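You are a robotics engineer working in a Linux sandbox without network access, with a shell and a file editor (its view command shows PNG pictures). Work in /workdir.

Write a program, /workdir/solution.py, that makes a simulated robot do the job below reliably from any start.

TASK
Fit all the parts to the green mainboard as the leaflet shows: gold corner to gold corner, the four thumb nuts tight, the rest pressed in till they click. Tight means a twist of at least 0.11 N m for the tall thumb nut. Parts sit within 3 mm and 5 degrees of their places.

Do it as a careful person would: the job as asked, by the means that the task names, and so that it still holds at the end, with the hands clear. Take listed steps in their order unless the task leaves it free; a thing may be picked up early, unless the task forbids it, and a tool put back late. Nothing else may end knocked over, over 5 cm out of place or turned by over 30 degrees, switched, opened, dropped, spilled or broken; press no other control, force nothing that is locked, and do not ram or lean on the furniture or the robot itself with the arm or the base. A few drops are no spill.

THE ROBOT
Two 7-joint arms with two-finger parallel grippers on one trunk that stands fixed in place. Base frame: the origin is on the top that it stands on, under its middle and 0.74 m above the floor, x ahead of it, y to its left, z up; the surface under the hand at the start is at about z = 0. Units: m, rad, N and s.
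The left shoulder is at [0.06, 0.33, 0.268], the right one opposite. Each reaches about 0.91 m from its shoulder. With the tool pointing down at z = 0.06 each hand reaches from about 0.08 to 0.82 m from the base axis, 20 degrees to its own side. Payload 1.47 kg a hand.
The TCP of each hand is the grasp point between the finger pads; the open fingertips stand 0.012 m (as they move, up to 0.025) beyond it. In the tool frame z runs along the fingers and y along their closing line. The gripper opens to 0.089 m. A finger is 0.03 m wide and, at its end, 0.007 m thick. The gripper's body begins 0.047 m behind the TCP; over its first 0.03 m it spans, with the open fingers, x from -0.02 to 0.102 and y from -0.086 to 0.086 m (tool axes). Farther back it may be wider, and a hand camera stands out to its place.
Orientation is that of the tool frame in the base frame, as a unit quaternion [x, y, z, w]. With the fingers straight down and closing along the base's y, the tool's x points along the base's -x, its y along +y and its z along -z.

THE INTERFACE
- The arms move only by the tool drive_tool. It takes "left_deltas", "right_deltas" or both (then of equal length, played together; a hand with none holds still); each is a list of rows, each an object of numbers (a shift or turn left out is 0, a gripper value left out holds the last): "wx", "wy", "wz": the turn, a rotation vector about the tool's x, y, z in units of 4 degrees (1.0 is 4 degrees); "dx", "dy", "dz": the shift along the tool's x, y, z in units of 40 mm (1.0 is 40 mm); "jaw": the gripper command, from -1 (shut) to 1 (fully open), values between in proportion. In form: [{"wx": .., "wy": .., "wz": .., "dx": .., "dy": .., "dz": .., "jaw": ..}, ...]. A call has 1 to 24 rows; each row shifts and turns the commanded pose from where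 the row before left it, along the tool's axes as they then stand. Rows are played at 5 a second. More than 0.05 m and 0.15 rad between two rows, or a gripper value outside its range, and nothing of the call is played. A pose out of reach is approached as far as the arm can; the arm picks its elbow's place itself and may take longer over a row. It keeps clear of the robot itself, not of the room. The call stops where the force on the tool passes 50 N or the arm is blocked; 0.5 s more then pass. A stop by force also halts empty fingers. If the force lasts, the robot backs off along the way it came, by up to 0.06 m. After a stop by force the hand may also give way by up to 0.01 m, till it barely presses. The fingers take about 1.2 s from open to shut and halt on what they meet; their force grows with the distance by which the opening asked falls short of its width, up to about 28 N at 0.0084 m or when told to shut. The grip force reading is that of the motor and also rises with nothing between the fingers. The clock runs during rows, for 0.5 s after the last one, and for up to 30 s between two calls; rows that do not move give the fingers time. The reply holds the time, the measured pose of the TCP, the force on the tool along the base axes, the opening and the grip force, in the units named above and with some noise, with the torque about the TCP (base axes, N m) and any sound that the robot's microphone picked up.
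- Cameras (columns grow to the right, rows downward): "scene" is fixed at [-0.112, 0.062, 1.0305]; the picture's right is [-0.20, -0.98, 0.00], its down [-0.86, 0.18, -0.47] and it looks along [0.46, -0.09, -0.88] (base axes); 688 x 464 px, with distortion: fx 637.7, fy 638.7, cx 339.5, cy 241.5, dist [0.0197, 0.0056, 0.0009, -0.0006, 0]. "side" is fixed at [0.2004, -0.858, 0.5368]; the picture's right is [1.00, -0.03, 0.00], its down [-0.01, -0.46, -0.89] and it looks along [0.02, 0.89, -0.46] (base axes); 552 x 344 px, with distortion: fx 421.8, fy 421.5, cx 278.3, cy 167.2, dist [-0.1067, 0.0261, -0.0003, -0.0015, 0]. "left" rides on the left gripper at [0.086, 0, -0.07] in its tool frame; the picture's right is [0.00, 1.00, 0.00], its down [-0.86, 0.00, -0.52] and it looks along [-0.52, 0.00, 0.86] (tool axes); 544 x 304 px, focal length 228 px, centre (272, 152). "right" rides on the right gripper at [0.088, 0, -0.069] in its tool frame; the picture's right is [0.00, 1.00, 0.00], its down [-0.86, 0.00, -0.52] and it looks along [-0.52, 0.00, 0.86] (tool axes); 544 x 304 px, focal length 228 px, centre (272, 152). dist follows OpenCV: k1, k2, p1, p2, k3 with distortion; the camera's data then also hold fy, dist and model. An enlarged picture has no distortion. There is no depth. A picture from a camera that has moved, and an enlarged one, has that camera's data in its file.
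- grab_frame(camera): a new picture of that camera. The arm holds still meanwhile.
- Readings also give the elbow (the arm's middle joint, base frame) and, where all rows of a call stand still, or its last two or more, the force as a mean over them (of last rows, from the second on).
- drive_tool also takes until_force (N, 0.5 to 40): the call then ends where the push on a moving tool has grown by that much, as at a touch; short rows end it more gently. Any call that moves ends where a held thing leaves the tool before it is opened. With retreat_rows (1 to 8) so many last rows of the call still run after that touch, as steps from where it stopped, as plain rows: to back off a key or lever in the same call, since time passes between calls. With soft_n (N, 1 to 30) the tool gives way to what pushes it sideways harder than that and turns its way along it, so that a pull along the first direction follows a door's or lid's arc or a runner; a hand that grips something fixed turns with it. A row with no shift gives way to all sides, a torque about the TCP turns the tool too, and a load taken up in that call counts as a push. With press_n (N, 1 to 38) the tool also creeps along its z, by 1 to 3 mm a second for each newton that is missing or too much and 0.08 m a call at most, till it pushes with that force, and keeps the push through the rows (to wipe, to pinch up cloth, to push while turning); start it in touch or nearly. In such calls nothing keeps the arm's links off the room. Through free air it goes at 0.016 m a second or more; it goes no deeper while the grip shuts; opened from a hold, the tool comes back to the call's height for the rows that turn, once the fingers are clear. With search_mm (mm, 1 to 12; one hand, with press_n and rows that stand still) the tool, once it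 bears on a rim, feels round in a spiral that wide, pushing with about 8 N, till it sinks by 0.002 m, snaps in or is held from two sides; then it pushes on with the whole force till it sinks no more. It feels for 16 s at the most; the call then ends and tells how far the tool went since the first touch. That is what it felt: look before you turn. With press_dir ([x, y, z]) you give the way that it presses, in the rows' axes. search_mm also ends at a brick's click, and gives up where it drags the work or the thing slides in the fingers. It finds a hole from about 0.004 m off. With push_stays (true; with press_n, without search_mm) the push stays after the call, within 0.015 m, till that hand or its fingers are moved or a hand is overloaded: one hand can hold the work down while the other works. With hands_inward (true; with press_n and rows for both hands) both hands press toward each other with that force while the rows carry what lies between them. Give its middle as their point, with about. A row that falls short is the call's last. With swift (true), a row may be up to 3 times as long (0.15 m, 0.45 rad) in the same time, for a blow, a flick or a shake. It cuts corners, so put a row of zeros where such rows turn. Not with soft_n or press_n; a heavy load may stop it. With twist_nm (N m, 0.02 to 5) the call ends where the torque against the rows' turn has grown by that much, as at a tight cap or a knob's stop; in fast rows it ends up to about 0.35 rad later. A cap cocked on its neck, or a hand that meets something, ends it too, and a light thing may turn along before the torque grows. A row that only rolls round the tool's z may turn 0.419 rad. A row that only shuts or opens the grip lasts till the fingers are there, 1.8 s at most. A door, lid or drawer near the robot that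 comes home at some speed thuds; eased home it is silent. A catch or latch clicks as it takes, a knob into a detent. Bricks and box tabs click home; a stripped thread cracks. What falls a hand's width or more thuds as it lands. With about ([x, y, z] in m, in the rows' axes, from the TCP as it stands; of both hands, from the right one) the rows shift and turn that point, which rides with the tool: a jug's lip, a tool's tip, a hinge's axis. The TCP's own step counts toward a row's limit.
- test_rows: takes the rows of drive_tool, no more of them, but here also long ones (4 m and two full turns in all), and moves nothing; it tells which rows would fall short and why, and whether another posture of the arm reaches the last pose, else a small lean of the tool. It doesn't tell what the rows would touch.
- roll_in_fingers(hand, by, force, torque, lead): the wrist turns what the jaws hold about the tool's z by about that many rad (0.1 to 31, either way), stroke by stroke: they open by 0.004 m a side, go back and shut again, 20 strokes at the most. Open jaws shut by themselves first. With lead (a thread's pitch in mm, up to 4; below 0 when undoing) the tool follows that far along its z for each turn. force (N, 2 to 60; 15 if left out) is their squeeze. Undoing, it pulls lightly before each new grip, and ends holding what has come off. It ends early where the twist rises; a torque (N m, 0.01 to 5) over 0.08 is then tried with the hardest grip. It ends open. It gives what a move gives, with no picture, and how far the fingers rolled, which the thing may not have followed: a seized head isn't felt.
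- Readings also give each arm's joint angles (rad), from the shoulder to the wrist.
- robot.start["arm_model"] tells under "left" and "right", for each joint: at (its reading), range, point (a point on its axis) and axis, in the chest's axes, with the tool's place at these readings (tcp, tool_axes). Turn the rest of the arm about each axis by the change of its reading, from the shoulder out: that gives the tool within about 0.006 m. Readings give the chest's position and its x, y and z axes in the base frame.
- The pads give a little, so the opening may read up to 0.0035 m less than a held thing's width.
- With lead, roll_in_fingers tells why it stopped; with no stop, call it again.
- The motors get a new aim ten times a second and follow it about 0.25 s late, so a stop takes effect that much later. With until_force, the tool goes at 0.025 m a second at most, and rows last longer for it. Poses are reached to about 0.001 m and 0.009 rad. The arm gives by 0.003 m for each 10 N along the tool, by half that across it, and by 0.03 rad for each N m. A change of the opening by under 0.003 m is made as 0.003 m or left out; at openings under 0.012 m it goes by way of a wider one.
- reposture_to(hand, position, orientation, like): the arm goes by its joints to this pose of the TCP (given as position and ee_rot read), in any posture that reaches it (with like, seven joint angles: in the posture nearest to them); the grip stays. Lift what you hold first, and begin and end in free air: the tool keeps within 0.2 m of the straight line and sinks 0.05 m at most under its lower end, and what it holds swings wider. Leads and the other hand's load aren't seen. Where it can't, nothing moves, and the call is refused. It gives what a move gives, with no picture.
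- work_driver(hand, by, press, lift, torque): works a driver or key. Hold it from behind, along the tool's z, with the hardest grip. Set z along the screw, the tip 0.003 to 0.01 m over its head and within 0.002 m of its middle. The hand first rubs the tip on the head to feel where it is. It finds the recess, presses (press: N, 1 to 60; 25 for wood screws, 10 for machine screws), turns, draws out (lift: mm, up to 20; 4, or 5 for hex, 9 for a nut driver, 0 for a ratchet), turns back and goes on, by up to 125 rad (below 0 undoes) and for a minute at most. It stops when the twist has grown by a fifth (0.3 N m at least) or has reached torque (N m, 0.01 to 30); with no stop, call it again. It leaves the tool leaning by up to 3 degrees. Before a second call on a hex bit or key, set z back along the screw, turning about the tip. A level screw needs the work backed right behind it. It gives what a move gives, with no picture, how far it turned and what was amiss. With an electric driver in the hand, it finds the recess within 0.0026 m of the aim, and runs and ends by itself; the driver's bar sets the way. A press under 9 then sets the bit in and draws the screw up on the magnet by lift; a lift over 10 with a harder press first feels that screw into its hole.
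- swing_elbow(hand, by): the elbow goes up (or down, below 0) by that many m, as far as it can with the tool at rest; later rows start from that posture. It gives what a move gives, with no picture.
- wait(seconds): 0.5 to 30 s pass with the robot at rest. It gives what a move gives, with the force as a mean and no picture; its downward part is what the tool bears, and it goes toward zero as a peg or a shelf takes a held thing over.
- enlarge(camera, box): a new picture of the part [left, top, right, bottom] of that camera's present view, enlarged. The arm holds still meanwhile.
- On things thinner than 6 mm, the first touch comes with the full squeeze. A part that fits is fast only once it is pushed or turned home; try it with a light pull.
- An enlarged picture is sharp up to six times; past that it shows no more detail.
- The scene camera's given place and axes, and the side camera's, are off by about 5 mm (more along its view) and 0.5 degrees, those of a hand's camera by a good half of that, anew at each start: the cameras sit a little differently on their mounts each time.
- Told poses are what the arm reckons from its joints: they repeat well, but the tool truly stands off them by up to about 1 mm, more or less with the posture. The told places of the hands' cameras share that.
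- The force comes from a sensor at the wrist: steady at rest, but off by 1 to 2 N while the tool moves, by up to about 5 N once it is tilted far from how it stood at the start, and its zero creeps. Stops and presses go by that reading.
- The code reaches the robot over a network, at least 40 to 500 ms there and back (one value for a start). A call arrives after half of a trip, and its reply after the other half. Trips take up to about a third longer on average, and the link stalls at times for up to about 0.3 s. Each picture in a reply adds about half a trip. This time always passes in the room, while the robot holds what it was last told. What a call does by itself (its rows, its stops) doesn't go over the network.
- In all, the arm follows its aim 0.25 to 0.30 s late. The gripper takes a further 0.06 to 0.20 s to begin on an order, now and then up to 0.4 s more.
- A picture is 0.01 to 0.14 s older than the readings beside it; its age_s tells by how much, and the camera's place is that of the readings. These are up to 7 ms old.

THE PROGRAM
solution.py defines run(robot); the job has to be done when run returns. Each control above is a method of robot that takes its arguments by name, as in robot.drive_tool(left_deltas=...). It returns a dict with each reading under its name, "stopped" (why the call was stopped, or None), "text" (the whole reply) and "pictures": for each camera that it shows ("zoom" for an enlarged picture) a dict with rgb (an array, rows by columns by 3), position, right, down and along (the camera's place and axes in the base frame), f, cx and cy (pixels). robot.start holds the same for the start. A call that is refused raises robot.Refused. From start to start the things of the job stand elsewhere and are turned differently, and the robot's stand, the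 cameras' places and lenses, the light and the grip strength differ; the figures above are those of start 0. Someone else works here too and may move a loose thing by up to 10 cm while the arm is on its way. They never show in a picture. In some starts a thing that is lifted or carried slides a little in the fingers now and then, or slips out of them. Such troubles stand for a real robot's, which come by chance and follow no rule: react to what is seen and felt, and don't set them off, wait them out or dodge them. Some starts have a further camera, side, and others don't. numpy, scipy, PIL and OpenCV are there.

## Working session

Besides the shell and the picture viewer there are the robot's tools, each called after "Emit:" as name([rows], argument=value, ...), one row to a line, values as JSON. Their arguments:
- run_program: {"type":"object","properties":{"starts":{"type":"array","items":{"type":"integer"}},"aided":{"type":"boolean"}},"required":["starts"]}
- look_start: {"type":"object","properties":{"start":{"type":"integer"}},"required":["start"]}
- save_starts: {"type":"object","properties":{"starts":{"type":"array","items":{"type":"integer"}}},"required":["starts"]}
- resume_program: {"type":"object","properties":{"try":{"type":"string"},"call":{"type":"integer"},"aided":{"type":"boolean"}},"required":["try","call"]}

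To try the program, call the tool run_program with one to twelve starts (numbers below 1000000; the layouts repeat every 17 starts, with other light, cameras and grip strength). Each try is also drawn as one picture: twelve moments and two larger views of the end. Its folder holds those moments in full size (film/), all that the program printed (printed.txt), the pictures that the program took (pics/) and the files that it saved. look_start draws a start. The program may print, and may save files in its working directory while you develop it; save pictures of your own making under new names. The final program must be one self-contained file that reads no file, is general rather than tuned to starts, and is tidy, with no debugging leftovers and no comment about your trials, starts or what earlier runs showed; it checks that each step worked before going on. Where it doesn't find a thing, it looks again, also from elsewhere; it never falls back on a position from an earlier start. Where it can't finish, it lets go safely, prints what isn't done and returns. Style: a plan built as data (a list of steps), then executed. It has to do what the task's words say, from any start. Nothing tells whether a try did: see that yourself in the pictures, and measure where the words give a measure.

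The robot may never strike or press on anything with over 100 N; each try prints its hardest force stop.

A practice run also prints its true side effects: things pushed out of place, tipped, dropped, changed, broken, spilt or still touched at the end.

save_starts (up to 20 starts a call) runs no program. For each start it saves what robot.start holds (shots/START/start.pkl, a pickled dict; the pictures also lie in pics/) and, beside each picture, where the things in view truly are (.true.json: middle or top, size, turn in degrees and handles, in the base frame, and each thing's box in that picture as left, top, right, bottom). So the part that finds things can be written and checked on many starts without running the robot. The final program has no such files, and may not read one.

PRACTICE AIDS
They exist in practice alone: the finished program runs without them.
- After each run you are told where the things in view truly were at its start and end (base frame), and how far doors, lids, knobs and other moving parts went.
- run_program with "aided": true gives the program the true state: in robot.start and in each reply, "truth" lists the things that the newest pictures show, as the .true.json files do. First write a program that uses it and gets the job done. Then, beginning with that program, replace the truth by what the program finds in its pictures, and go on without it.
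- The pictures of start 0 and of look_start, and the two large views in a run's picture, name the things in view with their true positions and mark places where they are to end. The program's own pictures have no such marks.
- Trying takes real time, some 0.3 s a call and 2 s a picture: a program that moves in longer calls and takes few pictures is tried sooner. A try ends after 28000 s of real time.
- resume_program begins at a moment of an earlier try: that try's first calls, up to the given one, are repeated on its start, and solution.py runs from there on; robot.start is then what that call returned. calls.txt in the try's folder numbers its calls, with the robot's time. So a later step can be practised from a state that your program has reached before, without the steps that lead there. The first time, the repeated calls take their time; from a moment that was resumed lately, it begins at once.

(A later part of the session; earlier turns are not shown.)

```bash
cd /workdir; cat src/50_hands.py src/60_looking.py src/62_survey.py
```

```text
# ---------------------------------------------------------------------------
# What is known of the bench, and moving the hands over it
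# ---------------------------------------------------------------------------

CLEARANCE = 14.0
WALL = 700.0
FLOOR = 40.0
STANDOFF = 55.0
NO_TOOL = np.zeros((0, 4))
WAITING_PLACES = ((340, 420, 380, 20), (190, 600, 400, 65), (40, 640, 400, 95))
JOINT_WEIGHTS = np.array([1.0, 1.0, 0.7, 0.7, 0.35, 0.35, 0.2])


class Setback(Exception):
    """Something did not go as planned, and the step has to be taken up afresh."""


@dataclass(eq=False)
class Part:
    kind: Kind
    pose: np.ndarray
    step: Step = None
    fast: bool = False

    @property
    def centre(self):
        return apply(self.pose, self.kind.shape.centre)


class Bench:
    """The robot's last readings, and the things that have been seen on the bench."""

    def __init__(self, robot):
        self.robot, self.reply = robot, robot.start
        self.cameras = robot.start["pictures"]
        self.board = None
        self.camera_error = np.eye(4)
        self.fixtures = [(TRUNK, np.eye(4))]
        self.parts, self.mirages, self.traces = [], [], []
        self.clicks = 0
        self.hands = [Hand(self, side) for side in SIDES]
        self.rng = np.random.default_rng(0)

    def call(self, control, **arguments):
        try:
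            reply = getattr(self.robot, control)(**arguments)
        except self.robot.Refused as refusal:
            raise Setback(f"the robot refused {control}: {refusal}") from None
        self.reply = {**self.reply, **reply}
        self.clicks += any(line.startswith("heard") and ("snap" in line or "click" in line)
                           for line in reply["text"].splitlines())
        for hand in self.hands:
            if hand.held:
                hand.held.pose = hand.pose @ hand.hold
        return reply

    def furnish(self, board, leaflet):
        self.board = board
        self.fixtures = [(TRUNK, np.eye(4)), leaflet] + [
            (shape, board) for shape in (BOARD, TRAY, MAT, HOLDERS, NEIGHBOURS)]

    def things(self, but=()):
        return self.fixtures + [(p.kind.body, p.pose) for p in self.parts if p not in but]

    def loose(self, kind=None):
        return [p for p in self.parts if p.step is None and kind in (None, p.kind)]

    def missing(self, kind):
        return sum(s.kind is kind for s in PLAN) - sum(p.kind is kind for p in self.parts)

    def lose(self, part):
        """Forget the part, but for the place at which to look for it first."""
        self.parts.remove(part)
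        self.traces.append(apply(inverse(self.board), part.centre)[:2])

    def level(self, point):
        """The height on which a thing would lie at this point."""
        x, y, _ = apply(inverse(self.board), point)
        return max((z for shape, z in ((MAT, 12), (TRAY, PCB_TOP), (PEDESTAL, 22))
                    if shape.distance(np.array([x, y, 10])) <= 0), default=0)


def moved_balls(T, shape):
    return np.c_[apply(T, shape.balls[:, :3]), shape.balls[:, 3]]


def apart(centres, radii, other_centres, other_radii):
    """For each set of spheres, its least distance from the other spheres."""
    squares = (dot(centres, centres)[..., None] + dot(other_centres, other_centres)[..., None, :]
               - 2 * centres @ other_centres.swapaxes(-1, -2))
    return (np.sqrt(np.abs(squares)) - radii[:, None] - other_radii).min((-1, -2))


class Hand:
    """One arm with its gripper and camera.

    Its aim is the pose that it was last told; its trail are the postures that it came by.
    """

    def __init__(self, bench, side):
        self.bench, self.side = bench, side
        self.bias = np.zeros(3)
        self.camera_error = np.eye(4)
        self.held, self.hold, self.span = None, None, 0.0
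        self.aim, self.trail = self.pose, []

    def reading(self, name):
        return np.array(self.bench.reply[f"{self.side}_{name}"], float)

    @property
    def other(self):
        return self.bench.hands[1 - SIDES.index(self.side)]

    @property
    def pose(self):
        return pose(Rotation.from_quat(self.reading("ee_rot")).as_matrix(),
                    1000 * self.reading("position") + self.bias)

    @property
    def joints(self):
        return self.reading("joint angles")

    @property
    def width(self):
        return 1000 * float(self.reading("grip_width"))

    @property
    def tool_balls(self):
        """Spheres round the gripper and what it holds, in the tool's frame."""
        rows = gripper(self.width).balls
        return np.vstack([rows, moved_balls(self.hold, self.held.kind.body)]) if self.held else rows

    @property
    def shoulder(self):
        """The spheres round that part of the arm which stays in place."""
        return tuple(column[:2] for column in self.balls(self.joints, NO_TOOL))

    def balls(self, joints, tool=None):
        """Centres and radii of spheres round the arm and its tool."""
        tool = self.tool_balls if tool is None else tool
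        frames = link_poses(self.side, joints)
        links = frames[..., BALL_LINKS, :3, :]
        centres = (links[..., :3] @ BALL_CENTRES[self.side][..., None])[..., 0] + links[..., 3]
        ends = tool[:, :3] @ frames[..., 6, :3, :3].swapaxes(-1, -2) + frames[..., 6, None, :3, 3]
        return np.concatenate([centres, ends], -2), np.r_[BALL_RADII, tool[:, 3]]

    def balls_at(self, *postures):
        """The spheres for all of these postures together."""
        return tuple(np.concatenate(column) for column in zip(*map(self.balls, postures)))

    def screens(self):
        """The shapes with which the arm and its gripper can stand in a camera's way."""
        links = Shape([rod(x, y, 1.7 * r, z - 0.8 * r, z + 0.8 * r)
                       for (x, y, z), r in zip(*self.balls(self.joints, NO_TOOL))])
        return [(links, np.eye(4)), (gripper(self.width), self.pose)]

    def clearance(self, joints, tool=None, partner=None, floor=0.0):
        """How much room each posture leaves; partner is the other arm's spheres."""
        centres, radii = self.balls(joints, tool)
        points, size = centres[:, FOREARM], radii[FOREARM]
        room = np.minimum.reduce([nearness(points, self.bench.things([self.held]), size + 2 * CLEARANCE),
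                                  points[..., 2] - floor, WALL - points[..., 0]])
        return np.minimum.reduce([
            (room - size).min(1), apart(centres, radii, *(partner or self.other.balls(self.other.joints))),
            apart(centres[:, WRIST], radii[WRIST], centres[:, UPPER_ARM], radii[UPPER_ARM])])

    def posture(self, T, near=None, tool=None, partner=None, room=CLEARANCE / 2):
        """The best free posture that puts the tool at T, and its cost; None if there is none."""
        q = postures(self.side, shift(*-self.bias) @ T, 90, 0.15)
        start = self.joints if near is None else near
        cost = strain(q) + (0.04 if near is None else 6.0) * (((q - start) * JOINT_WEIGHTS) ** 2).sum(1)
        best = np.argsort(cost)[:30:2] if near is None else np.argsort(cost)[:4]
        if not len(best):
            return None
        free = self.clearance(q[best], tool, partner)
        cost = np.where(free > room, cost[best] + np.maximum(1.5 * CLEARANCE - free, 0) / 20, np.inf)
        return (q[best[cost.argmin()]], cost.min()) if cost.min() < 8 else None

    def gate(self, T, joints, way, tool=None, partner=None):
        """The nearest pose from T along the way at which the tool is in free air, and its posture."""
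        for reach in range(0, 101, 20):
            P = shift(*reach * way) @ T
            found = self.posture(P, joints, tool, partner, room=5)
            if found:
                return P, found[0]
        return None

    def route(self, goal, effort=120, partner=None):
        """Postures that lead clear of everything from the present one to the goal, or None."""
        start = self.joints
        ends = link_poses(self.side, np.array([start, goal]))[:, 6]
        lowest = min((centres[:, 2] - radii).min() for centres, radii in map(self.balls, (start, goal)))
        floor = np.clip(lowest - CLEARANCE, 0, FLOOR)
        room = partial(self.clearance, partner=partner, floor=floor)
        slack = room(np.array([start, goal])) - 1

        def passable(a, b):
            way = np.linspace(a, b, 4 + int(45 * np.abs((b - a) * JOINT_WEIGHTS).sum()))
            tool = link_poses(self.side, way)[:, 6]
            gone = np.linalg.norm(tool[:, None, :3, 3] - ends[:, :3, 3], axis=-1)
            needed = np.minimum(CLEARANCE, (slack + 0.12 * gone).min(1))
            return (room(way) > needed).all()

        if passable(start, goal):
            return [goal]
        if not effort:
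            return None
        nodes = [start, goal] + [q for q in self.trail if np.abs(q - start).max() > 0.1]
        for q, T in ((start, ends[0]), (goal, ends[1])):
            for move in ((0, 0, 40), (0, 0, 100), (0, 0, 200), -70 * T[:3, 2], (-80, 0, 60)):
                found = self.posture(shift(*move) @ T, q, partner=partner)
                nodes += [found[0]] if found else []
        blends = self.bench.rng.random((120, 1)) * (goal - start) + start + self.bench.rng.normal(
            (0, -0.3, 0, 0, 0, 0, 0), 0.35, (120, 7))
        blends = blends[((blends > JOINT_LOW + 0.1) & (blends < JOINT_HIGH - 0.1)).all(1)]
        nodes = np.vstack([nodes, blends[room(blends) > CLEARANCE][:24] if len(blends) else blends])
        lengths = np.linalg.norm((nodes[:, None] - nodes) * JOINT_WEIGHTS, axis=-1) + 0.3
        lengths[0, 1] = lengths[1, 0] = 0
        checked = set()
        for _ in range(effort):
            before = dijkstra(lengths, indices=1, return_predecessors=True)[1]
            path = [0]
            while before[path[-1]] >= 0:
                path.append(before[path[-1]])
            if len(path) == 1:
                break
            for edge in zip(path, path[1:]):
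                if edge not in checked and not passable(*nodes[list(edge)]):
                    lengths[edge] = lengths[edge[::-1]] = 0
                    break
                checked.add(edge)
            else:
                return list(nodes[path[1:]])
        return None

    def swing(self, goal, T=None):
        """Go straight by the joints, in stretches that keep the tool near its line."""
        way = np.linspace(self.joints, goal, 15)
        tool = link_poses(self.side, way)[:, 6]
        p = tool[:, :3, 3]
        if (np.linalg.norm(p - np.linspace(p[0], p[-1], 15), axis=1).max() > 110
                or p[:, 2].min() < min(p[0, 2], p[-1, 2]) - 25
                or np.abs((goal - way[0])[:6]).max() > 1.7):
            self.swing(way[7])
            return self.swing(goal, T)
        told = tool[-1] if T is None else shift(*-self.bias) @ T
        reply = self.bench.call(
            "reposture_to", hand=self.side, position=(told[:3, 3] / 1000).tolist(),
            orientation=Rotation.from_matrix(told[:3, :3]).as_quat().tolist(), like=goal.tolist())
        self.settle(reply, shift(*self.bias) @ told)
        if reply["stopped"]:
            raise Setback(f"the {self.side} arm was stopped: {reply['stopped']}")

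    def travel(self, T, route):
        """Go through free air along the route, which ends at the pose T."""
        self.trail = [self.joints, *route, *self.trail][:8]
        for q in route[:-1]:
            self.swing(q)
        self.swing(route[-1], T)

    def settle(self, reply, aim):
        """Note where a move has left the hand, and whether it still has its load."""
        self.aim = self.pose if reply["stopped"] else aim
        log(self, reply, aim)  # DEV
        if self.held and ("left the tool" in (reply["stopped"] or "") or self.width < 0.5 * self.span):
            part, self.held = self.held, None
            self.bench.lose(part)
            raise Setback(f"the {part.kind.name} slipped out of the fingers")

    def slide(self, T, step=12.0, rest=2, **options):
        """Move the tool along a straight line to T."""
        twist = rotvec(self.aim[:3, :3].T @ T[:3, :3])
        way = T[:3, 3] - self.aim[:3, 3]
        count = max(min(np.linalg.norm(way) / step, 24 - rest), np.linalg.norm(twist) / 0.05, 1)
        count = min(int(np.ceil(count)), 24 - rest)
        rows, R = [], self.aim[:3, :3]
        for _ in range(count):
            values = np.r_[R.T @ way / 40, np.degrees(twist) / 4] / count
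            rows.append(dict(zip(("dx", "dy", "dz", "wx", "wy", "wz"), values.tolist())))
            R = R @ Rotation.from_rotvec(twist / count).as_matrix()
        reply = self.bench.call("drive_tool", **{f"{self.side}_deltas": rows + [{}] * rest}, **options)
        self.settle(reply, T)
        return reply

    def set_opening(self, width):
        jaw = float(np.clip(2 * width / FULL_OPENING - 1, -1, 1))
        self.settle(self.bench.call("drive_tool", **{f"{self.side}_deltas": [{"jaw": jaw}]}), self.aim)

    def enter(self, T, joints, way):
        """Travel to the nearest free pose along the way from T; an idle other arm makes room."""
        other = self.other
        for place in range(len(WAITING_PLACES)):
            gate = self.gate(T, joints, way, partner=None if other.held else other.shoulder)
            if gate and not other.held:
                other.stand_by(self.balls_at(joints, gate[1]), place)
            route = gate and self.route(gate[1])
            if route:
                return self.travel(gate[0], route)
        raise Setback(f"no room for the {self.side} hand to come near")

    def advance(self, T, **options):
        """Slide to T, ready to stop at a touch; tell whether the tool got there."""
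        if distance(self.aim, T) > 0.1 or angle_between(self.aim, T) > 0.1:
            self.slide(T, **{"step": 4.0, "until_force": 7.0, **options})
        return distance(self.pose, T) < 3

    def withdraw(self, least, way=None):
        """Back off along the way or the fingers, at least so far, into free air."""
        way = -self.pose[:3, 2] if way is None else way
        T = shift(*least * way) @ self.aim
        self.slide((self.gate(T, self.joints, way) or (T,))[0], step=8.0, rest=0)

    def let_go(self, opening):
        self.held = None
        self.set_opening(opening)
        self.withdraw(STANDOFF)

    def stand_by(self, partner=None, first=0, insist=True):
        """Take the arm out of the way, to its own side; if need be, an idle other arm goes first."""
        s = 1 if self.side == "left" else -1
        for x, y, z, yaw in WAITING_PLACES[first:]:
            T = shift(x, s * y, z) @ turn(Z, s * yaw) @ turn(X, 180)
            found = self.posture(T, partner=partner, room=2 * CLEARANCE - 1)
            if found and distance(self.pose, T) < 20:
                return
            route = found and self.route(found[0])
            if route:
                return self.travel(T, route)
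        if insist and not self.other.held:
            self.other.stand_by(insist=False)
            return self.stand_by(partner, first, False)
        raise Setback(f"no free way for the {self.side} arm to a place where it can wait")
# ---------------------------------------------------------------------------
# Taking pictures
# ---------------------------------------------------------------------------

def camera_view(picture, error=np.eye(4), bias=(0, 0, 0)):
    R = Rotation.from_matrix(np.stack([picture[k] for k in ("right", "down", "along")], 1))
    T = pose(R.as_matrix(), 1000 * np.array(picture["position"]) + bias)
    return View(picture["rgb"], T @ error, picture["f"], picture["cx"], picture["cy"])


def photograph(bench, hand, point=None, size=None):
    """An enlarged picture that is size high at the point, by a hand's camera or from above."""
    name = hand.side if hand else "scene"
    error, bias = (hand.camera_error, hand.bias) if hand else (bench.camera_error, np.zeros(3))
    whole = camera_view(bench.cameras[name], error)
    if hand:
        whole.T = hand.pose @ LENS @ error
    corner, extent = np.zeros(2), whole.size.astype(float)
    if point is not None:
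        extent *= np.clip(size * whole.scale(point) / extent[1], 1 / 6, 1)
        corner = np.clip(whole.project(point) - extent / 2, 0, whole.size - extent)
    bounds = np.floor(10 * np.r_[corner, corner + extent]) / 10
    reply = bench.call("enlarge", camera=name, box=bounds.tolist())
    view = camera_view(reply["pictures"]["zoom"], error, bias)
    for h in bench.hands:
        view.screens += [(fingers(h.width), h.pose)] if h is hand else h.screens()
    dump(view, hand)  # DEV
    return view


def find_view(hand, target, size, earlier=(), slant=25, but=(), reach=175.0, partner=None):
    """Move the hand's camera to where it sees the target points best.

    The line of sight is to lean by about slant degrees and to differ from the earlier views'.
    """
    bench, point = hand.bench, target.mean(0)
    things = bench.things(but) + hand.other.screens()
    tool = np.vstack([gripper(FULL_OPENING).balls, fingers(0).balls])

    def viewing(azimuth, lean, stretch):
        far = max(reach, 1.6 * size) * stretch
        off_axis = 34 - np.degrees(np.arctan(size / 2 / far))
        sight = rotation(Y, -off_axis) @ Z
        R = rotation(Z, azimuth) @ rotation(Y, lean - off_axis) @ rotation(X, 180)
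        T = pose(R, point - R @ (LENS[:3, 3] + far * sight))
        overlap = max([R @ sight @ unit(point - E[:3, 3]) for E in earlier], default=0)
        cost = abs(lean - slant) / 25 + max(55 - np.degrees(np.arccos(overlap)), 0) / 9 + stretch
        yield cost
        found = hand.posture(T, tool=tool, partner=partner, room=CLEARANCE)
        if found:
            eye = apply(T, LENS[:3, 3])
            cost += found[1] + 7 * hidden(target + 2 * unit(eye - target), eye, things).mean()
            for effort, extra in ((0, 0.0), (40, 1.0)):
                yield cost + extra
                route = hand.route(found[0], effort)
                if route:
                    yield SimpleNamespace(cost=cost + extra, T=T, route=route)

    best = choose((viewing(azimuth + bench.rng.uniform(-5, 5), lean, stretch)
                   for azimuth in range(0, 360, 30) for lean in (12, 25, 40, 55, 70)
                   for stretch in (1, 1.45)), 25)
    if best is None:
        raise Setback(f"the {hand.side} camera cannot get a view")
    say('VIEW', hand.side, f'{best.cost:.1f}', len(best.route))  # DEV
    hand.travel(best.T, best.route)


def look(hand, target, size, earlier=(), slant=25, but=()):
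    find_view(hand, target, size, [view.T for view in earlier], slant, but)
    return photograph(hand.bench, hand, target.mean(0), size)
# ---------------------------------------------------------------------------
# Finding the board, and squaring the cameras up with it
# ---------------------------------------------------------------------------

def board_from_above(view):
    """The pose of the board in a picture of the whole bench, or None."""
    chart = Chart(view, (330, 0, PCB_TOP), 520, 3.0)
    _, T = chart.search(BOARD, [shift(330) @ turn(Z, a) for a in range(0, 360, 4)], detail=200)[0]
    T = fit(BOARD, T, [view], (10, 10, 0.01, 0.01, 0.01, 3), (4, 3, 2, 1.5), most=600)
    edges, colours, seen = judge(BOARD, T, [view])
    return T if edges > 0.4 and colours > 0.35 and seen > 0.8 else None


def leaflet_from_above(view, board):
    """The pose of the leaflet that stands behind the board, or None."""
    chart = Chart(view, apply(board, (0, 260, 120)), 330, 3.0).cover([(MAT, board)])
    stances = [board @ shift(0, 190) @ turn(Z, a) @ LEAFLET_LEAN for a in range(-20, 21, 2)]
    fits = []
    for _, T in chart.search(LEAFLET, stances, 2, detail=160)[:12]:
        foot = view.cast(T[:3, 3], 0)
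        fits.append(fit(LEAFLET, pose(T[:3, :3], foot), [view], (10, 10, 0.1, 0.7, 0.1, 3),
                        (4, 3, 2, 1.5), pivot=pose(board[:3, :3], foot)))
    best = max(fits, key=lambda T: judge(LEAFLET, T, [view])[0])
    return best if judge(LEAFLET, best, [view])[0] > 0.5 else None


def looked_at(view, z):
    return view.cast(view.eye + view.T[:3, :3] @ np.r_[(view.size / 2 - view.c) / view.f, 1], z)


def board_in(view, guess, near):
    """The pose of the board as one picture has it; near tells that the guess is close."""
    point = looked_at(view, PCB_TOP)
    if not near:
        guess = Chart(view, point, 130, 1.5).search(BOARD, [guess], detail=500)[0][1]
    return fit(BOARD, guess, [view], (4, 4, 6, 0.6, 0.6, 0.6),
               (3, 2, 1.2, 0.8, 0.5, 0.3)[2 * near:], pivot=pose(None, point), most=900)


def square_up(shots, board):
    """From each hand's pictures of the board: its camera's error, its bias, and the board's pose."""
    def unpack(x):
        return ([(step_pose(v[:6]), v[6:]) for v in x[:18].reshape(2, 9)],
                board @ step_pose([x[18], x[19], 0, 0, 0, x[20]]))

    def correction(x, k, view):
        error, bias = unpack(x)[0][k]
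        return shift(*bias) @ view.T @ error @ inverse(view.T)

    def misses(x):
        rows = [x[:18] / np.tile([3, 3, 3, 0.008, 0.008, 0.008, 0.6, 0.6, 0.45], 2)]
        for (k, view), T, point in zip(views, seen, points):
            D = correction(x, k, view) @ T @ inverse(unpack(x)[1])
            rows.append(np.r_[(apply(D, point) - point) / 0.3, rotvec(D[:3, :3]) / 0.002])
        return np.concatenate(rows)

    views = [(k, view) for k, own in enumerate(shots) for view in own]
    points = [looked_at(view, PCB_TOP) for _, view in views]
    x = np.zeros(21)
    for near in (False, True, True):
        seen = [board_in(view, inverse(correction(x, k, view)) @ unpack(x)[1], near) for k, view in views]
        x = least_squares(misses, x, loss="soft_l1", x_scale="jac").x
    say('CAL', np.sqrt((misses(x)[18:].reshape(-1,6)**2).mean(0))*[.3,.3,.3,.115,.115,.115], x[6:9], x[15:18], x[:3], x[9:12])  # DEV
    if np.median(np.abs(misses(x))) > 1.5:
        raise Setback("the hand cameras' pictures of the board do not agree")
    return unpack(x)


def get_bearings(bench):
    """Find the board and what stands round it, and square all the cameras up with the board."""
    for hand in bench.hands:
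        hand.slide(shift(z=max(400 - hand.pose[2, 3], 0)) @ hand.aim, step=30, rest=0)
    bench.fixtures = [(TRUNK, np.eye(4)), (UNSEEN, np.eye(4))]
    for place in range(len(WAITING_PLACES)):
        for hand in bench.hands:
            hand.stand_by(first=place)
        above = photograph(bench, None)
        board = board_from_above(above)
        leaflet = None if board is None else leaflet_from_above(above, board)
        if leaflet is not None:
            break
    if board is None:
        raise Setback("the mainboard is not to be seen")
    behind = (LEAFLET_ROOM, board) if leaflet is None else (LEAFLET, leaflet)
    bench.furnish(board, behind)
    bench.fixtures.append((PARTS_ROOM, board))
    shots = [[], []]
    for hand, views in zip(bench.hands, shots):
        for size, slant, x, y in ((250, 15, 0, 0), (130, 40, 30, -20), (130, 25, 0, 50),
                                  (130, 40, 30, -20), (130, 25, 0, 0)):
            views.append(look(hand, apply(board, [(x, y, 65)]), size, views, slant))
        hand.stand_by()
    errors, true_board = square_up(shots, board)
    for hand, (error, bias) in zip(bench.hands, errors):
        hand.camera_error, hand.bias = hand.camera_error @ error, hand.bias + bias
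        hand.aim = shift(*bias) @ hand.aim
    closer = photograph(bench, None, apply(board, (0, 0, PCB_TOP)), 260)
    amend = true_board @ inverse(
        fit(BOARD, board, [above, closer], (5, 5, 10, 0.6, 0.6, 0.6), (2, 1.2, 0.8, 0.5), most=900))
    bench.camera_error = bench.camera_error @ inverse(above.T) @ amend @ above.T
    above.T = amend @ above.T
    leaflet = leaflet_from_above(above, true_board)
    bench.furnish(true_board, behind if leaflet is None else (LEAFLET, leaflet))
```

```bash
cd /workdir; cat src/64_finding.py src/80_handling.py
```

```text
# ---------------------------------------------------------------------------
# Finding the parts
# ---------------------------------------------------------------------------

NEAR_SPOTS = [(x, y) for x in (-300, -100, 100, 300) for y in (-120, 100)]
FAR_SPOTS = [(x, y) for x in (-500, -300, -100, 100, 300, 500) for y in (-300, -120, 100, 300)
             if (x, y) not in NEAR_SPOTS]
SURE, PLAUSIBLE = 0.38, 0.25


def best_sighting(bench, kind, charts):
    """The merit and the pose of the likeliest part of this kind on the charts."""
    shape, others = kind.shape, bench.things()
    places = [(score, T, chart.view) for chart in charts if chart.pitch == kind.pitch
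              and (chart.layer(kind.colour) > 0).sum() * chart.pitch ** 2 > 0.04 * shape.radius ** 2
              for score, T in chart.search(shape, shift(*chart.centre[:2], 10) @ kind.stances(False), 3)]
    tried, best = [], (0.0, None)
    for _, T, view in sorted(places, key=lambda place: -place[0]):
        centre = apply(T, shape.centre)
        if len(tried) == 28:
            break
        if (sum(np.linalg.norm(centre - p) < 12 for p in tried) >= 4
                or any(k is kind and np.linalg.norm((centre - p)[:2]) < 12 for k, p in bench.mirages)):
            continue
        tried.append(centre)
        T = shift(*view.cast(centre, centre[2] - 10 + bench.level(centre)) - centre) @ T
        T = fit(shape, T, [view], (3, 3, 1, 12, 12, 6), (2.5, 1.5, 1.0, 0.6), most=120)
        if not impossible(bench, kind, T, bench.parts):
            best = max(best, (merit(shape, T, [view], others), T), key=lambda item: item[0])
    return best


def clash(kind, T, part):
    """Whether a part of this kind at T would take the room of the known part."""
    points = apply(inverse(part.pose) @ T, kind.body.balls[:, :3])
    return (part.kind.body.distance(points) < 2).mean() > 0.3


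def impossible(bench, kind, T, parts):
    """Whether a part of this kind at T would be in the bench, in a holder or in one of the parts."""
    middle = apply(inverse(bench.board) @ T, kind.body.centre)
    return (apply(T, kind.body.wire)[:, 2].min() < -5 or HOLDERS.distance(middle) < 1
            or any(clash(kind, T, part) for part in parts))


def scan(bench, views, least, on_board=False):
    """Add those of the missing parts that the pictures show at least so clearly."""
    bare = (MAT, HOLDERS, BOARD, TRAY) if on_board else (MAT, HOLDERS)
    known = [thing for thing in bench.things() if thing[0] not in bare]
    kinds = [kind for kind in KINDS if bench.missing(kind) > 0]
    charts = [Chart(view, looked_at(view, 20), 170, pitch).cover(known)
              for pitch in {kind.pitch for kind in kinds} for view in views]
    for kind in kinds:
        if kind in (NARROW_SINK, NUT):
            charts = [chart.cover([(HOLDERS, bench.board)]) for chart in charts]
        while bench.missing(kind) > 0:
            score, T = best_sighting(bench, kind, charts)
            say('SIGHT', kind.name, f'{score:.2f}', '' if T is None else bf(T))  # DEV
            if score < least:
                break
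            bench.parts.append(Part(kind, T))
            charts = [chart.cover([(kind.body, T)]) for chart in charts]


def survey(bench, spots=NEAR_SPOTS):
    """Look from above: forget the parts that have gone, and add those that are missing."""
    for hand in bench.hands:
        hand.stand_by()
    views = [photograph(bench, None, apply(bench.board, (*at, 10)), 300) for at in spots]
    for part in bench.loose():
        shape, others = part.kind.shape, bench.things([part])
        view = max(views, key=lambda v: judge(shape, part.pose, [v], others)[2])
        T = fit(shape, part.pose, [view], (2, 2, 1, 3, 3, 3), others=others)
        if judge(shape, T, [view], others)[2] > 0.6 and merit(shape, T, [view], others) < PLAUSIBLE:
            bench.parts.remove(part)
    scan(bench, views, SURE)
    return views


def sweep(bench, spots, done, least=SURE, on_board=False):
    """Look over these spots with the hands' cameras, till done says that it is enough."""
    for at in spots:
        if done():
            break
        point = apply(bench.board, (*at, 20))
        hand = nearer_hand(bench, point)
        with suppress(Setback):
            hand.other.stand_by()
            scan(bench, [look(hand, point + 50 * np.array([X, Y, -X, -Y]), 200, slant=12)], least, on_board)


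def nearer_hand(bench, point):
    return bench.hands[int(point[1] < 0)]


def search(bench, done):
    """Look for missing parts, ever wider and closer, till done says that it is enough."""
    traces, bench.traces = bench.traces, []
    sweep(bench, traces, done, on_board=True)
    if done():
        return
    views = survey(bench)

    def hidden_share(at):
        points = apply(bench.board, [(at[0] + x, at[1] + y, 10) for x in range(-90, 91, 30) for y in range(-60, 61, 30)])
        return 1 - np.any([view.shows(points, [(TRUNK, np.eye(4))]) for view in views], 0).mean()

    spots = sorted(((x, y) for x in (300, 150, 0, -150, -300) for y in (-160, -20, 120)),
                   key=lambda at: -hidden_share(at))
    for stage in (lambda: sweep(bench, [at for at in spots if hidden_share(at) > 0.1], done),
                  lambda: scan(bench, views, SURE, True), lambda: scan(bench, views, PLAUSIBLE),
                  lambda: sweep(bench, spots, done, on_board=True), lambda: survey(bench, FAR_SPOTS),
                  lambda: sweep(bench, FAR_SPOTS, done), bench.mirages.clear):
        if not done():
            stage()


def meeting_point(views, points):
    """Where the two lines of sight through the points come closest, and by how much they miss."""
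    a, b = (unit(point - view.eye) for view, point in zip(views, points))
    between, cosine = views[1].eye - views[0].eye, a @ b
    near = views[0].eye + a * (between @ (a - cosine * b)) / (1 - cosine ** 2)
    far = views[1].eye + b * (between @ (cosine * a - b)) / (1 - cosine ** 2)
    return (near + far) / 2, np.linalg.norm(near - far)


def guesses(bench, part, views):
    """Poses near the part's own that two pictures suggest, the best first."""
    kind, centre = part.kind, part.centre
    charts = [Chart(view, centre, kind.shape.radius + 30, 0.85 * kind.pitch) for view in views[:2]]
    found = []
    for T in kind.stances(True):
        T = shift(*centre - apply(T, kind.shape.centre)) @ T
        for (first, A), (second, B) in itertools.product(*(
                chart.places(kind.shape, T, 1 + (kind in (NUT, MEMORY)), 60) for chart in charts)):
            point, miss = meeting_point(views[:2], [apply(P, kind.shape.centre) for P in (A, B)])
            score = first + second - 0.025 * miss - 0.004 * np.linalg.norm(point - centre)
            found.append((score, shift(*point - centre) @ T))
    return [T for _, T in sorted(found, key=lambda item: -item[0])]


def polish(shape, T, views, others, rng, spread=(2.2, 2.2, 2.2, 4, 4, 4), patience=14, pivot=None):
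    """Jolt a fitted pose out of false rests, such as one fin further on; its merit and pose."""
    best, left = (merit(shape, T, views, others), T), patience
    pivot = T @ shift(*shape.centre) if pivot is None else pivot
    reaches = (2.5, 1.5, 0.8, 0.5)[max(spread[:3]) < 4:]
    while left:
        v = 1.5 * rng.normal(size=6) * spread * np.repeat([1, np.pi / 180], 3) * (rng.random(6) < 0.45)
        T = fit(shape, pivot @ step_pose(v) @ inverse(pivot) @ best[1], views, spread, reaches, others, pivot, 120)
        back = apply(T, shape.wire[::9]) - apply(best[1], shape.wire[::9])
        score = merit(shape, T, views, others) if np.abs(back).max() > 0.5 else 0
        left = patience if score > best[0] + 0.01 else left - 1
        best = max(best, (score, T), key=lambda item: item[0])
    return best


def marked_way(kind, T, views, others):
    """Of the poses that look like T, the one that has the kind's coloured mark where it is seen."""
    if kind.guises == 1:
        return T
    mark = Shape(kind.solids[-1:])

    def agreement(P):
        points = [apply(P, mark.patches(apply(inverse(P), view.eye), 40)[0]) for view in views]
        seen = np.concatenate([view.looks(p, mark.colour[0])[view.shows(p, others)]
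                               for view, p in zip(views, points)])
        return (seen.sum() + 1) / (len(seen) + 3)

    return max((T @ turn(Z, 360 * k / kind.guises) for k in range(kind.guises)), key=agreement)


def pinpoint(bench, part, views, settled=(), enough=1.0):
    """Set the part's pose as the pictures have it, and tell how well they bear it out.

    It cannot be where a settled part is. A first fit that is good enough ends the search.
    """
    kind, others = part.kind, bench.things([part])

    def rated(T):
        barred = impossible(bench, kind, T, settled)
        moved = length(apply(T, kind.shape.centre) - part.centre)
        return 0.0 if barred else merit(kind.shape, T, views, others) * min(1.0, 1.1 - moved / 100), T

    def tried(T):
        return rated(fit(kind.shape, T, views, (3, 3, 3, 10, 10, 10), (2.5, 2, 1.3, 0.8, 0.5), others, most=120))

    results = [tried(part.pose)]
    if results[0][0] < enough:
        starts = []
        for T in guesses(bench, part, views)[:150]:
            if len(starts) < 14 and not any(clash(kind, T, p) for p in settled) and all(
                    angle_between(T, S) > 14 or distance(T, S) > 8 for S in starts):
                starts.append(T)
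        results = sorted(results + [tried(T) for T in starts], key=lambda result: -result[0])
    results += [rated(polish(kind.shape, results[0][1], views, others, bench.rng)[1])]
    score, T = max(results, key=lambda result: result[0])
    say('PIN', kind.name, np.array([r[0] for r in results[:6]]), f'-> {score:.2f}', bf(T))  # DEV
    if score > PLAUSIBLE:
        part.pose = fit(kind.shape, marked_way(kind, T, views, others), views, (1, 1, 1, 4, 4, 4),
                        (0.6, 0.4, 0.35), others, most=400)
    return score


def examine(hand, part):
    """Take a close look at a loose part and at those next to it."""
    bench, views = hand.bench, []
    size = 2 * part.kind.shape.radius + 70
    for slant in (20, 35, 35):
        views.insert(0, look(hand, apply(part.pose, shuffled(part.kind.body.wire)[:30]), size, views, slant, [part]))
        score = len(views) > 1 and pinpoint(bench, part, views)
        if score > SURE:
            break
    if score < PLAUSIBLE:
        bench.lose(part)
        bench.mirages.append((part.kind, part.centre))
        raise Setback(f"the {part.kind.name} is not where it was seen")
    settled = [part]
    for other in bench.loose():
        if other is not part and gap(other.kind.body, other.pose, [(part.kind.body, part.pose)], 35) < 35:
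            if judge(other.kind.shape, other.pose, views, bench.things([other]))[2] > 0.4:
                if pinpoint(bench, other, views, settled, enough=0.5) > PLAUSIBLE:
                    settled.append(other)
    return views
# ---------------------------------------------------------------------------
# Picking parts up, handing them over and putting them down
# ---------------------------------------------------------------------------

def frame_size(kind):
    return max(85.0, 1.5 * kind.shape.radius + 30)


def clarity(part, T, views, others):
    """How well the pictures bear out what they show of the part, which the fingers may half hide."""
    edges, colours, seen = judge(part.kind.shape, T, views, others)
    return edges * np.sqrt(colours) * min(1.0, seen / 0.25)


def confirm(hand, part):
    """Take a last look at the part before reaching for it."""
    shape, others = part.kind.shape, hand.bench.things([part])
    view = photograph(hand.bench, hand, part.centre, frame_size(part.kind))
    T = fit(shape, part.pose, [view], (0.8, 0.8, 0.3, 1, 1, 1), (1.5, 1.0, 0.6, 0.4), others)
    change = apply(T, shape.centre) - part.centre
    say('CONFIRM', f'{clarity(part, T, [view], others):.2f}', np.array(judge(shape, T, [view], others)), change)  # DEV
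    if judge(shape, T, [view], others)[2] > 0.25:
        if clarity(part, T, [view], others) < PLAUSIBLE or length(change) > 3:
            hand.bench.lose(part)
            raise Setback(f"the {part.kind.name} is no longer as it was seen")
        part.pose = shift(*change[:2]) @ part.pose


def close_on(hand, part, grasp):
    """Slide the open fingers round the part and take it."""
    T = part.pose @ grasp.G
    if hand.advance(T):
        hand.set_opening(0)
        if grasp.approach.least - 3.5 < hand.width < grasp.span + 2.5:
            x, _, z = (inverse(hand.pose) @ T)[:3, 3]
            hand.held, hand.hold = part, shift(x, 0, z) @ inverse(grasp.G)
            hand.span = hand.width if grasp.approach.askew else grasp.span
            return
    hand.let_go(grasp.openings[0])
    raise Setback(f"the fingers did not get round the {part.kind.name}")


def pick_up(grasp):
    hand, site = grasp.hand, grasp.sites[0]
    part, hover = site.parts[0], site.T @ grasp.G @ shift(z=-STANDOFF)
    hand.set_opening(grasp.openings[0])
    hand.enter(hover, grasp.joints[0], -hover[:3, 2])
    hand.advance(hover)
    confirm(hand, part)
    close_on(hand, part, grasp)
    hand.slide(shift(z=14) @ hand.aim, step=3.0, rest=0)
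    open_above = all(gap(shape, shift(z=z) @ T, site.fixed) > 0.5 for z in (15, 35, 55)
                     for shape, T in ((gripper(grasp.span), hand.pose), (part.kind.body, part.pose)))
    hand.withdraw(30, Z if open_above else None)


def inspect(hand, views, thorough):
    """Tell from the pictures how the hand holds its part."""
    part, others = hand.held, hand.bench.things([hand.held])
    shape, pivot = part.kind.shape, hand.pose @ shift(z=tip(hand.span) - 6)
    play = (2.2, 0.8, 2.2, 2, 6, 3)
    T = fit(shape, part.pose, views, play, (2.0, 1.3, 0.8, 0.5), others, pivot)
    first = clarity(part, T, views, others)  # DEV
    if thorough or clarity(part, T, views, others) < SURE:
        T = polish(shape, T, views, others, hand.bench.rng, play, pivot=pivot)[1]
    if clarity(part, T, views, others) < SURE:
        T = polish(shape, T, views, others, hand.bench.rng, (6, 0.8, 6, 2, 18, 8), 40, pivot)[1]
    T = fit(shape, T, views, play, (0.6, 0.4, 0.35), others, pivot, 400)
    say('INSPECT', f'{first:.2f} {clarity(part, T, views, others):.2f}', [np.array(judge(shape, T, [v], others)) for v in views], 'moved', apply(inverse(pivot) @ T @ inverse(part.pose), pivot[:3, 3]), np.degrees(pivot[:3, :3].T @ rotvec(T[:3, :3] @ part.pose[:3, :3].T)), bf(T), NN[0])  # DEV
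    if clarity(part, T, views, others) < PLAUSIBLE:
        raise Setback(f"the {part.kind.name} cannot be made out in the fingers")
    part.pose, hand.hold = T, inverse(hand.pose) @ T


def both_views(bench, part):
    return [photograph(bench, hand, part.centre, frame_size(part.kind)) for hand in bench.hands]


def meeting(giver, grasp):
    """Where to hold the part for the other hand's grasp: its pose M, and both arms' postures."""
    bench, taker, own = giver.bench, giver.other, inverse(giver.hold)
    across = unit(own[:3, 2] - grasp.G[:3, 2]) * (1 if giver.side == "left" else -1)
    level = Rotation.align_vectors([-Y], [across])[0].as_matrix()
    tool = gripper(grasp.openings[0]).balls

    def meeting_at(x, y, z, yaw, roll):
        R = rotation(Z, yaw) @ rotation(Y, roll) @ level
        M = pose(R, (x, y, z)) @ shift(*-giver.held.kind.body.centre)
        over_board = TRAY.distance(apply(inverse(bench.board), (x, y, 20))) < 30
        cost = (sum((lean(M @ G) / 70) ** 2 for G in (own, grasp.G)) + abs(yaw) / 150 + abs(y) / 500
                + z / 300 + 0.8 * over_board + 0.3 * bench.rng.random())
        yield cost
        first = giver.posture(M @ own, partner=taker.shoulder, room=CLEARANCE)
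        yield cost + first[1] / 2 if first else np.inf
        T, partner = M @ grasp.G, giver.balls(first[0])
        second = taker.posture(T, None, tool, giver.balls(first[0], NO_TOOL), CLEARANCE)
        gate = second and taker.gate(T @ shift(z=-STANDOFF), second[0], -T[:3, 2], tool, partner)
        cost += (first[1] + second[1]) / 2 if gate else np.inf
        for effort, extra in ((0, 0.0), (30, 0.5)):
            yield cost + extra
            if giver.route(first[0], effort, taker.shoulder) and taker.route(gate[1], effort, partner):
                yield SimpleNamespace(cost=cost + extra, M=M, giver=first[0], taker=second[0])

    best = choose(itertools.starmap(meeting_at, itertools.product(
        (260, 360), (-220, -110, 0, 110, 220), (150, 230), (-30, 0, 30), range(0, 360, 30))), 7.0)
    if best is None:
        raise Setback("the hands cannot meet")
    say('MEET', f'{best.cost:.1f}', bf(best.M))  # DEV
    return best


def hand_over(giver, step, grasp):
    """Pass the part to the other hand."""
    bench, taker, part = giver.bench, giver.other, giver.held
    taker.stand_by()
    taker.set_opening(grasp.openings[0])
    place = meeting(giver, grasp)
    giver.enter(place.M @ inverse(giver.hold), place.giver, Z)
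    hover = part.pose @ grasp.G @ shift(z=-STANDOFF)
    taker.enter(hover, place.taker, -hover[:3, 2])
    inspect(giver, both_views(bench, part), True)
    grasp = choose([grasping(taker, grasp.approach, seating_costs(grasp.approach, step),
                             [Sharing(inverse(giver.hold), giver.span), grasp.sites[1]])])
    if grasp is None:
        raise Setback(f"the {part.kind.name} has shifted in the fingers")
    taker.advance(part.pose @ grasp.G @ shift(z=-35))
    inspect(giver, both_views(bench, part), False)
    close_on(taker, part, grasp)
    giver.let_go(opening_for(giver.span, 5))
    giver.stand_by()


def put_down(hand):
    """Lay the part down on a free and level patch of the bench."""
    bench, part = hand.bench, hand.held
    upright = hand.pose if lean(hand.pose) < 55 else turn(X, 180)
    disc = lattice(*[np.linspace(-1, 1, 9)] * 2) * (part.kind.body.radius + 40)
    options = []
    for spot in apply(bench.board, lattice(np.arange(-280, 281, 35), np.arange(-230, 111, 34), [0])):
        level, points = bench.level(spot), spot + np.c_[disc, 0 * disc[:, 0]]
        if spot[0] > 150 and level < 20:
            blocked = nearness(points + (level + 6) * Z, bench.things([part]), 5.0) < 5
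            edge = MAT.distance(apply(inverse(bench.board), points + 5 * Z)) * (level > 0) > 0
            weight = 1 / (length(disc) + 15) ** 2
            options.append((10 * weight @ (blocked | edge) / weight.sum() + length(spot - part.centre) / 800,
                            spot + level * Z))
    for (_, spot), yaw in itertools.product(sorted(options, key=lambda option: option[0])[:12], (0, 45, -45, 90, -90, 180)):
        T = pose(rotation(Z, yaw) @ upright[:3, :3])
        points = np.vstack([apply(T @ hand.hold, part.kind.body.wire), apply(T, fingers(hand.span).wire)])
        T[:3, 3] = spot - np.r_[apply(T @ hand.hold, part.kind.body.centre)[:2], points[:, 2].min() - 1]
        found = hand.posture(shift(z=30) @ T, partner=hand.other.shoulder)
        if found and found[1] < 2.5:
            hand.enter(shift(z=30) @ T, found[0], Z)
            hand.advance(shift(z=12) @ T)
            hand.advance(shift(z=-8) @ T, step=2.0, until_force=3.0)
            return hand.let_go(opening_for(hand.span, 8))
    raise Setback(f"no place to put the {part.kind.name} down")


def fetch(bench, step, whim):
    """Find a part for the step and pick it up."""
    if bench.traces or not bench.loose(step.kind):
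        search(bench, lambda: bench.missing(step.kind) == 0)
    parts = bench.loose(step.kind)
    if not parts:
        raise Setback(f"the {step.kind.name} is not to be found")
    grasp = len(parts) > 1 and plan_pick(bench, parts, step, whim)
    part = grasp.sites[0].parts[0] if grasp else parts[bench.rng.integers(len(parts))]
    hand = grasp.hand if grasp else nearer_hand(bench, part.centre)
    hand.other.stand_by()
    examine(hand, part)
    if in_socket(bench, part, step):
        part.step = step
        return
    grasp = plan_pick(bench, [part], step, whim)
    if grasp is None:
        raise Setback(f"the fingers cannot get at the {part.kind.name}")
    say('PICK', grasp.hand.side, f'c{grasp.cost:.1f}', [type(s).__name__ for s in grasp.sites], f'tilt {lean(part.pose @ grasp.G):.0f}/{lean(grasp.G):.0f}', grasp.span, grasp.openings, apply(grasp.G, [0, 0, tip(grasp.span)]))  # DEV
    pick_up(grasp)
    if len(grasp.sites) == 1:
        put_down(grasp.hand)
        raise Setback(f"the {part.kind.name} had to be moved to a place with more room")
```

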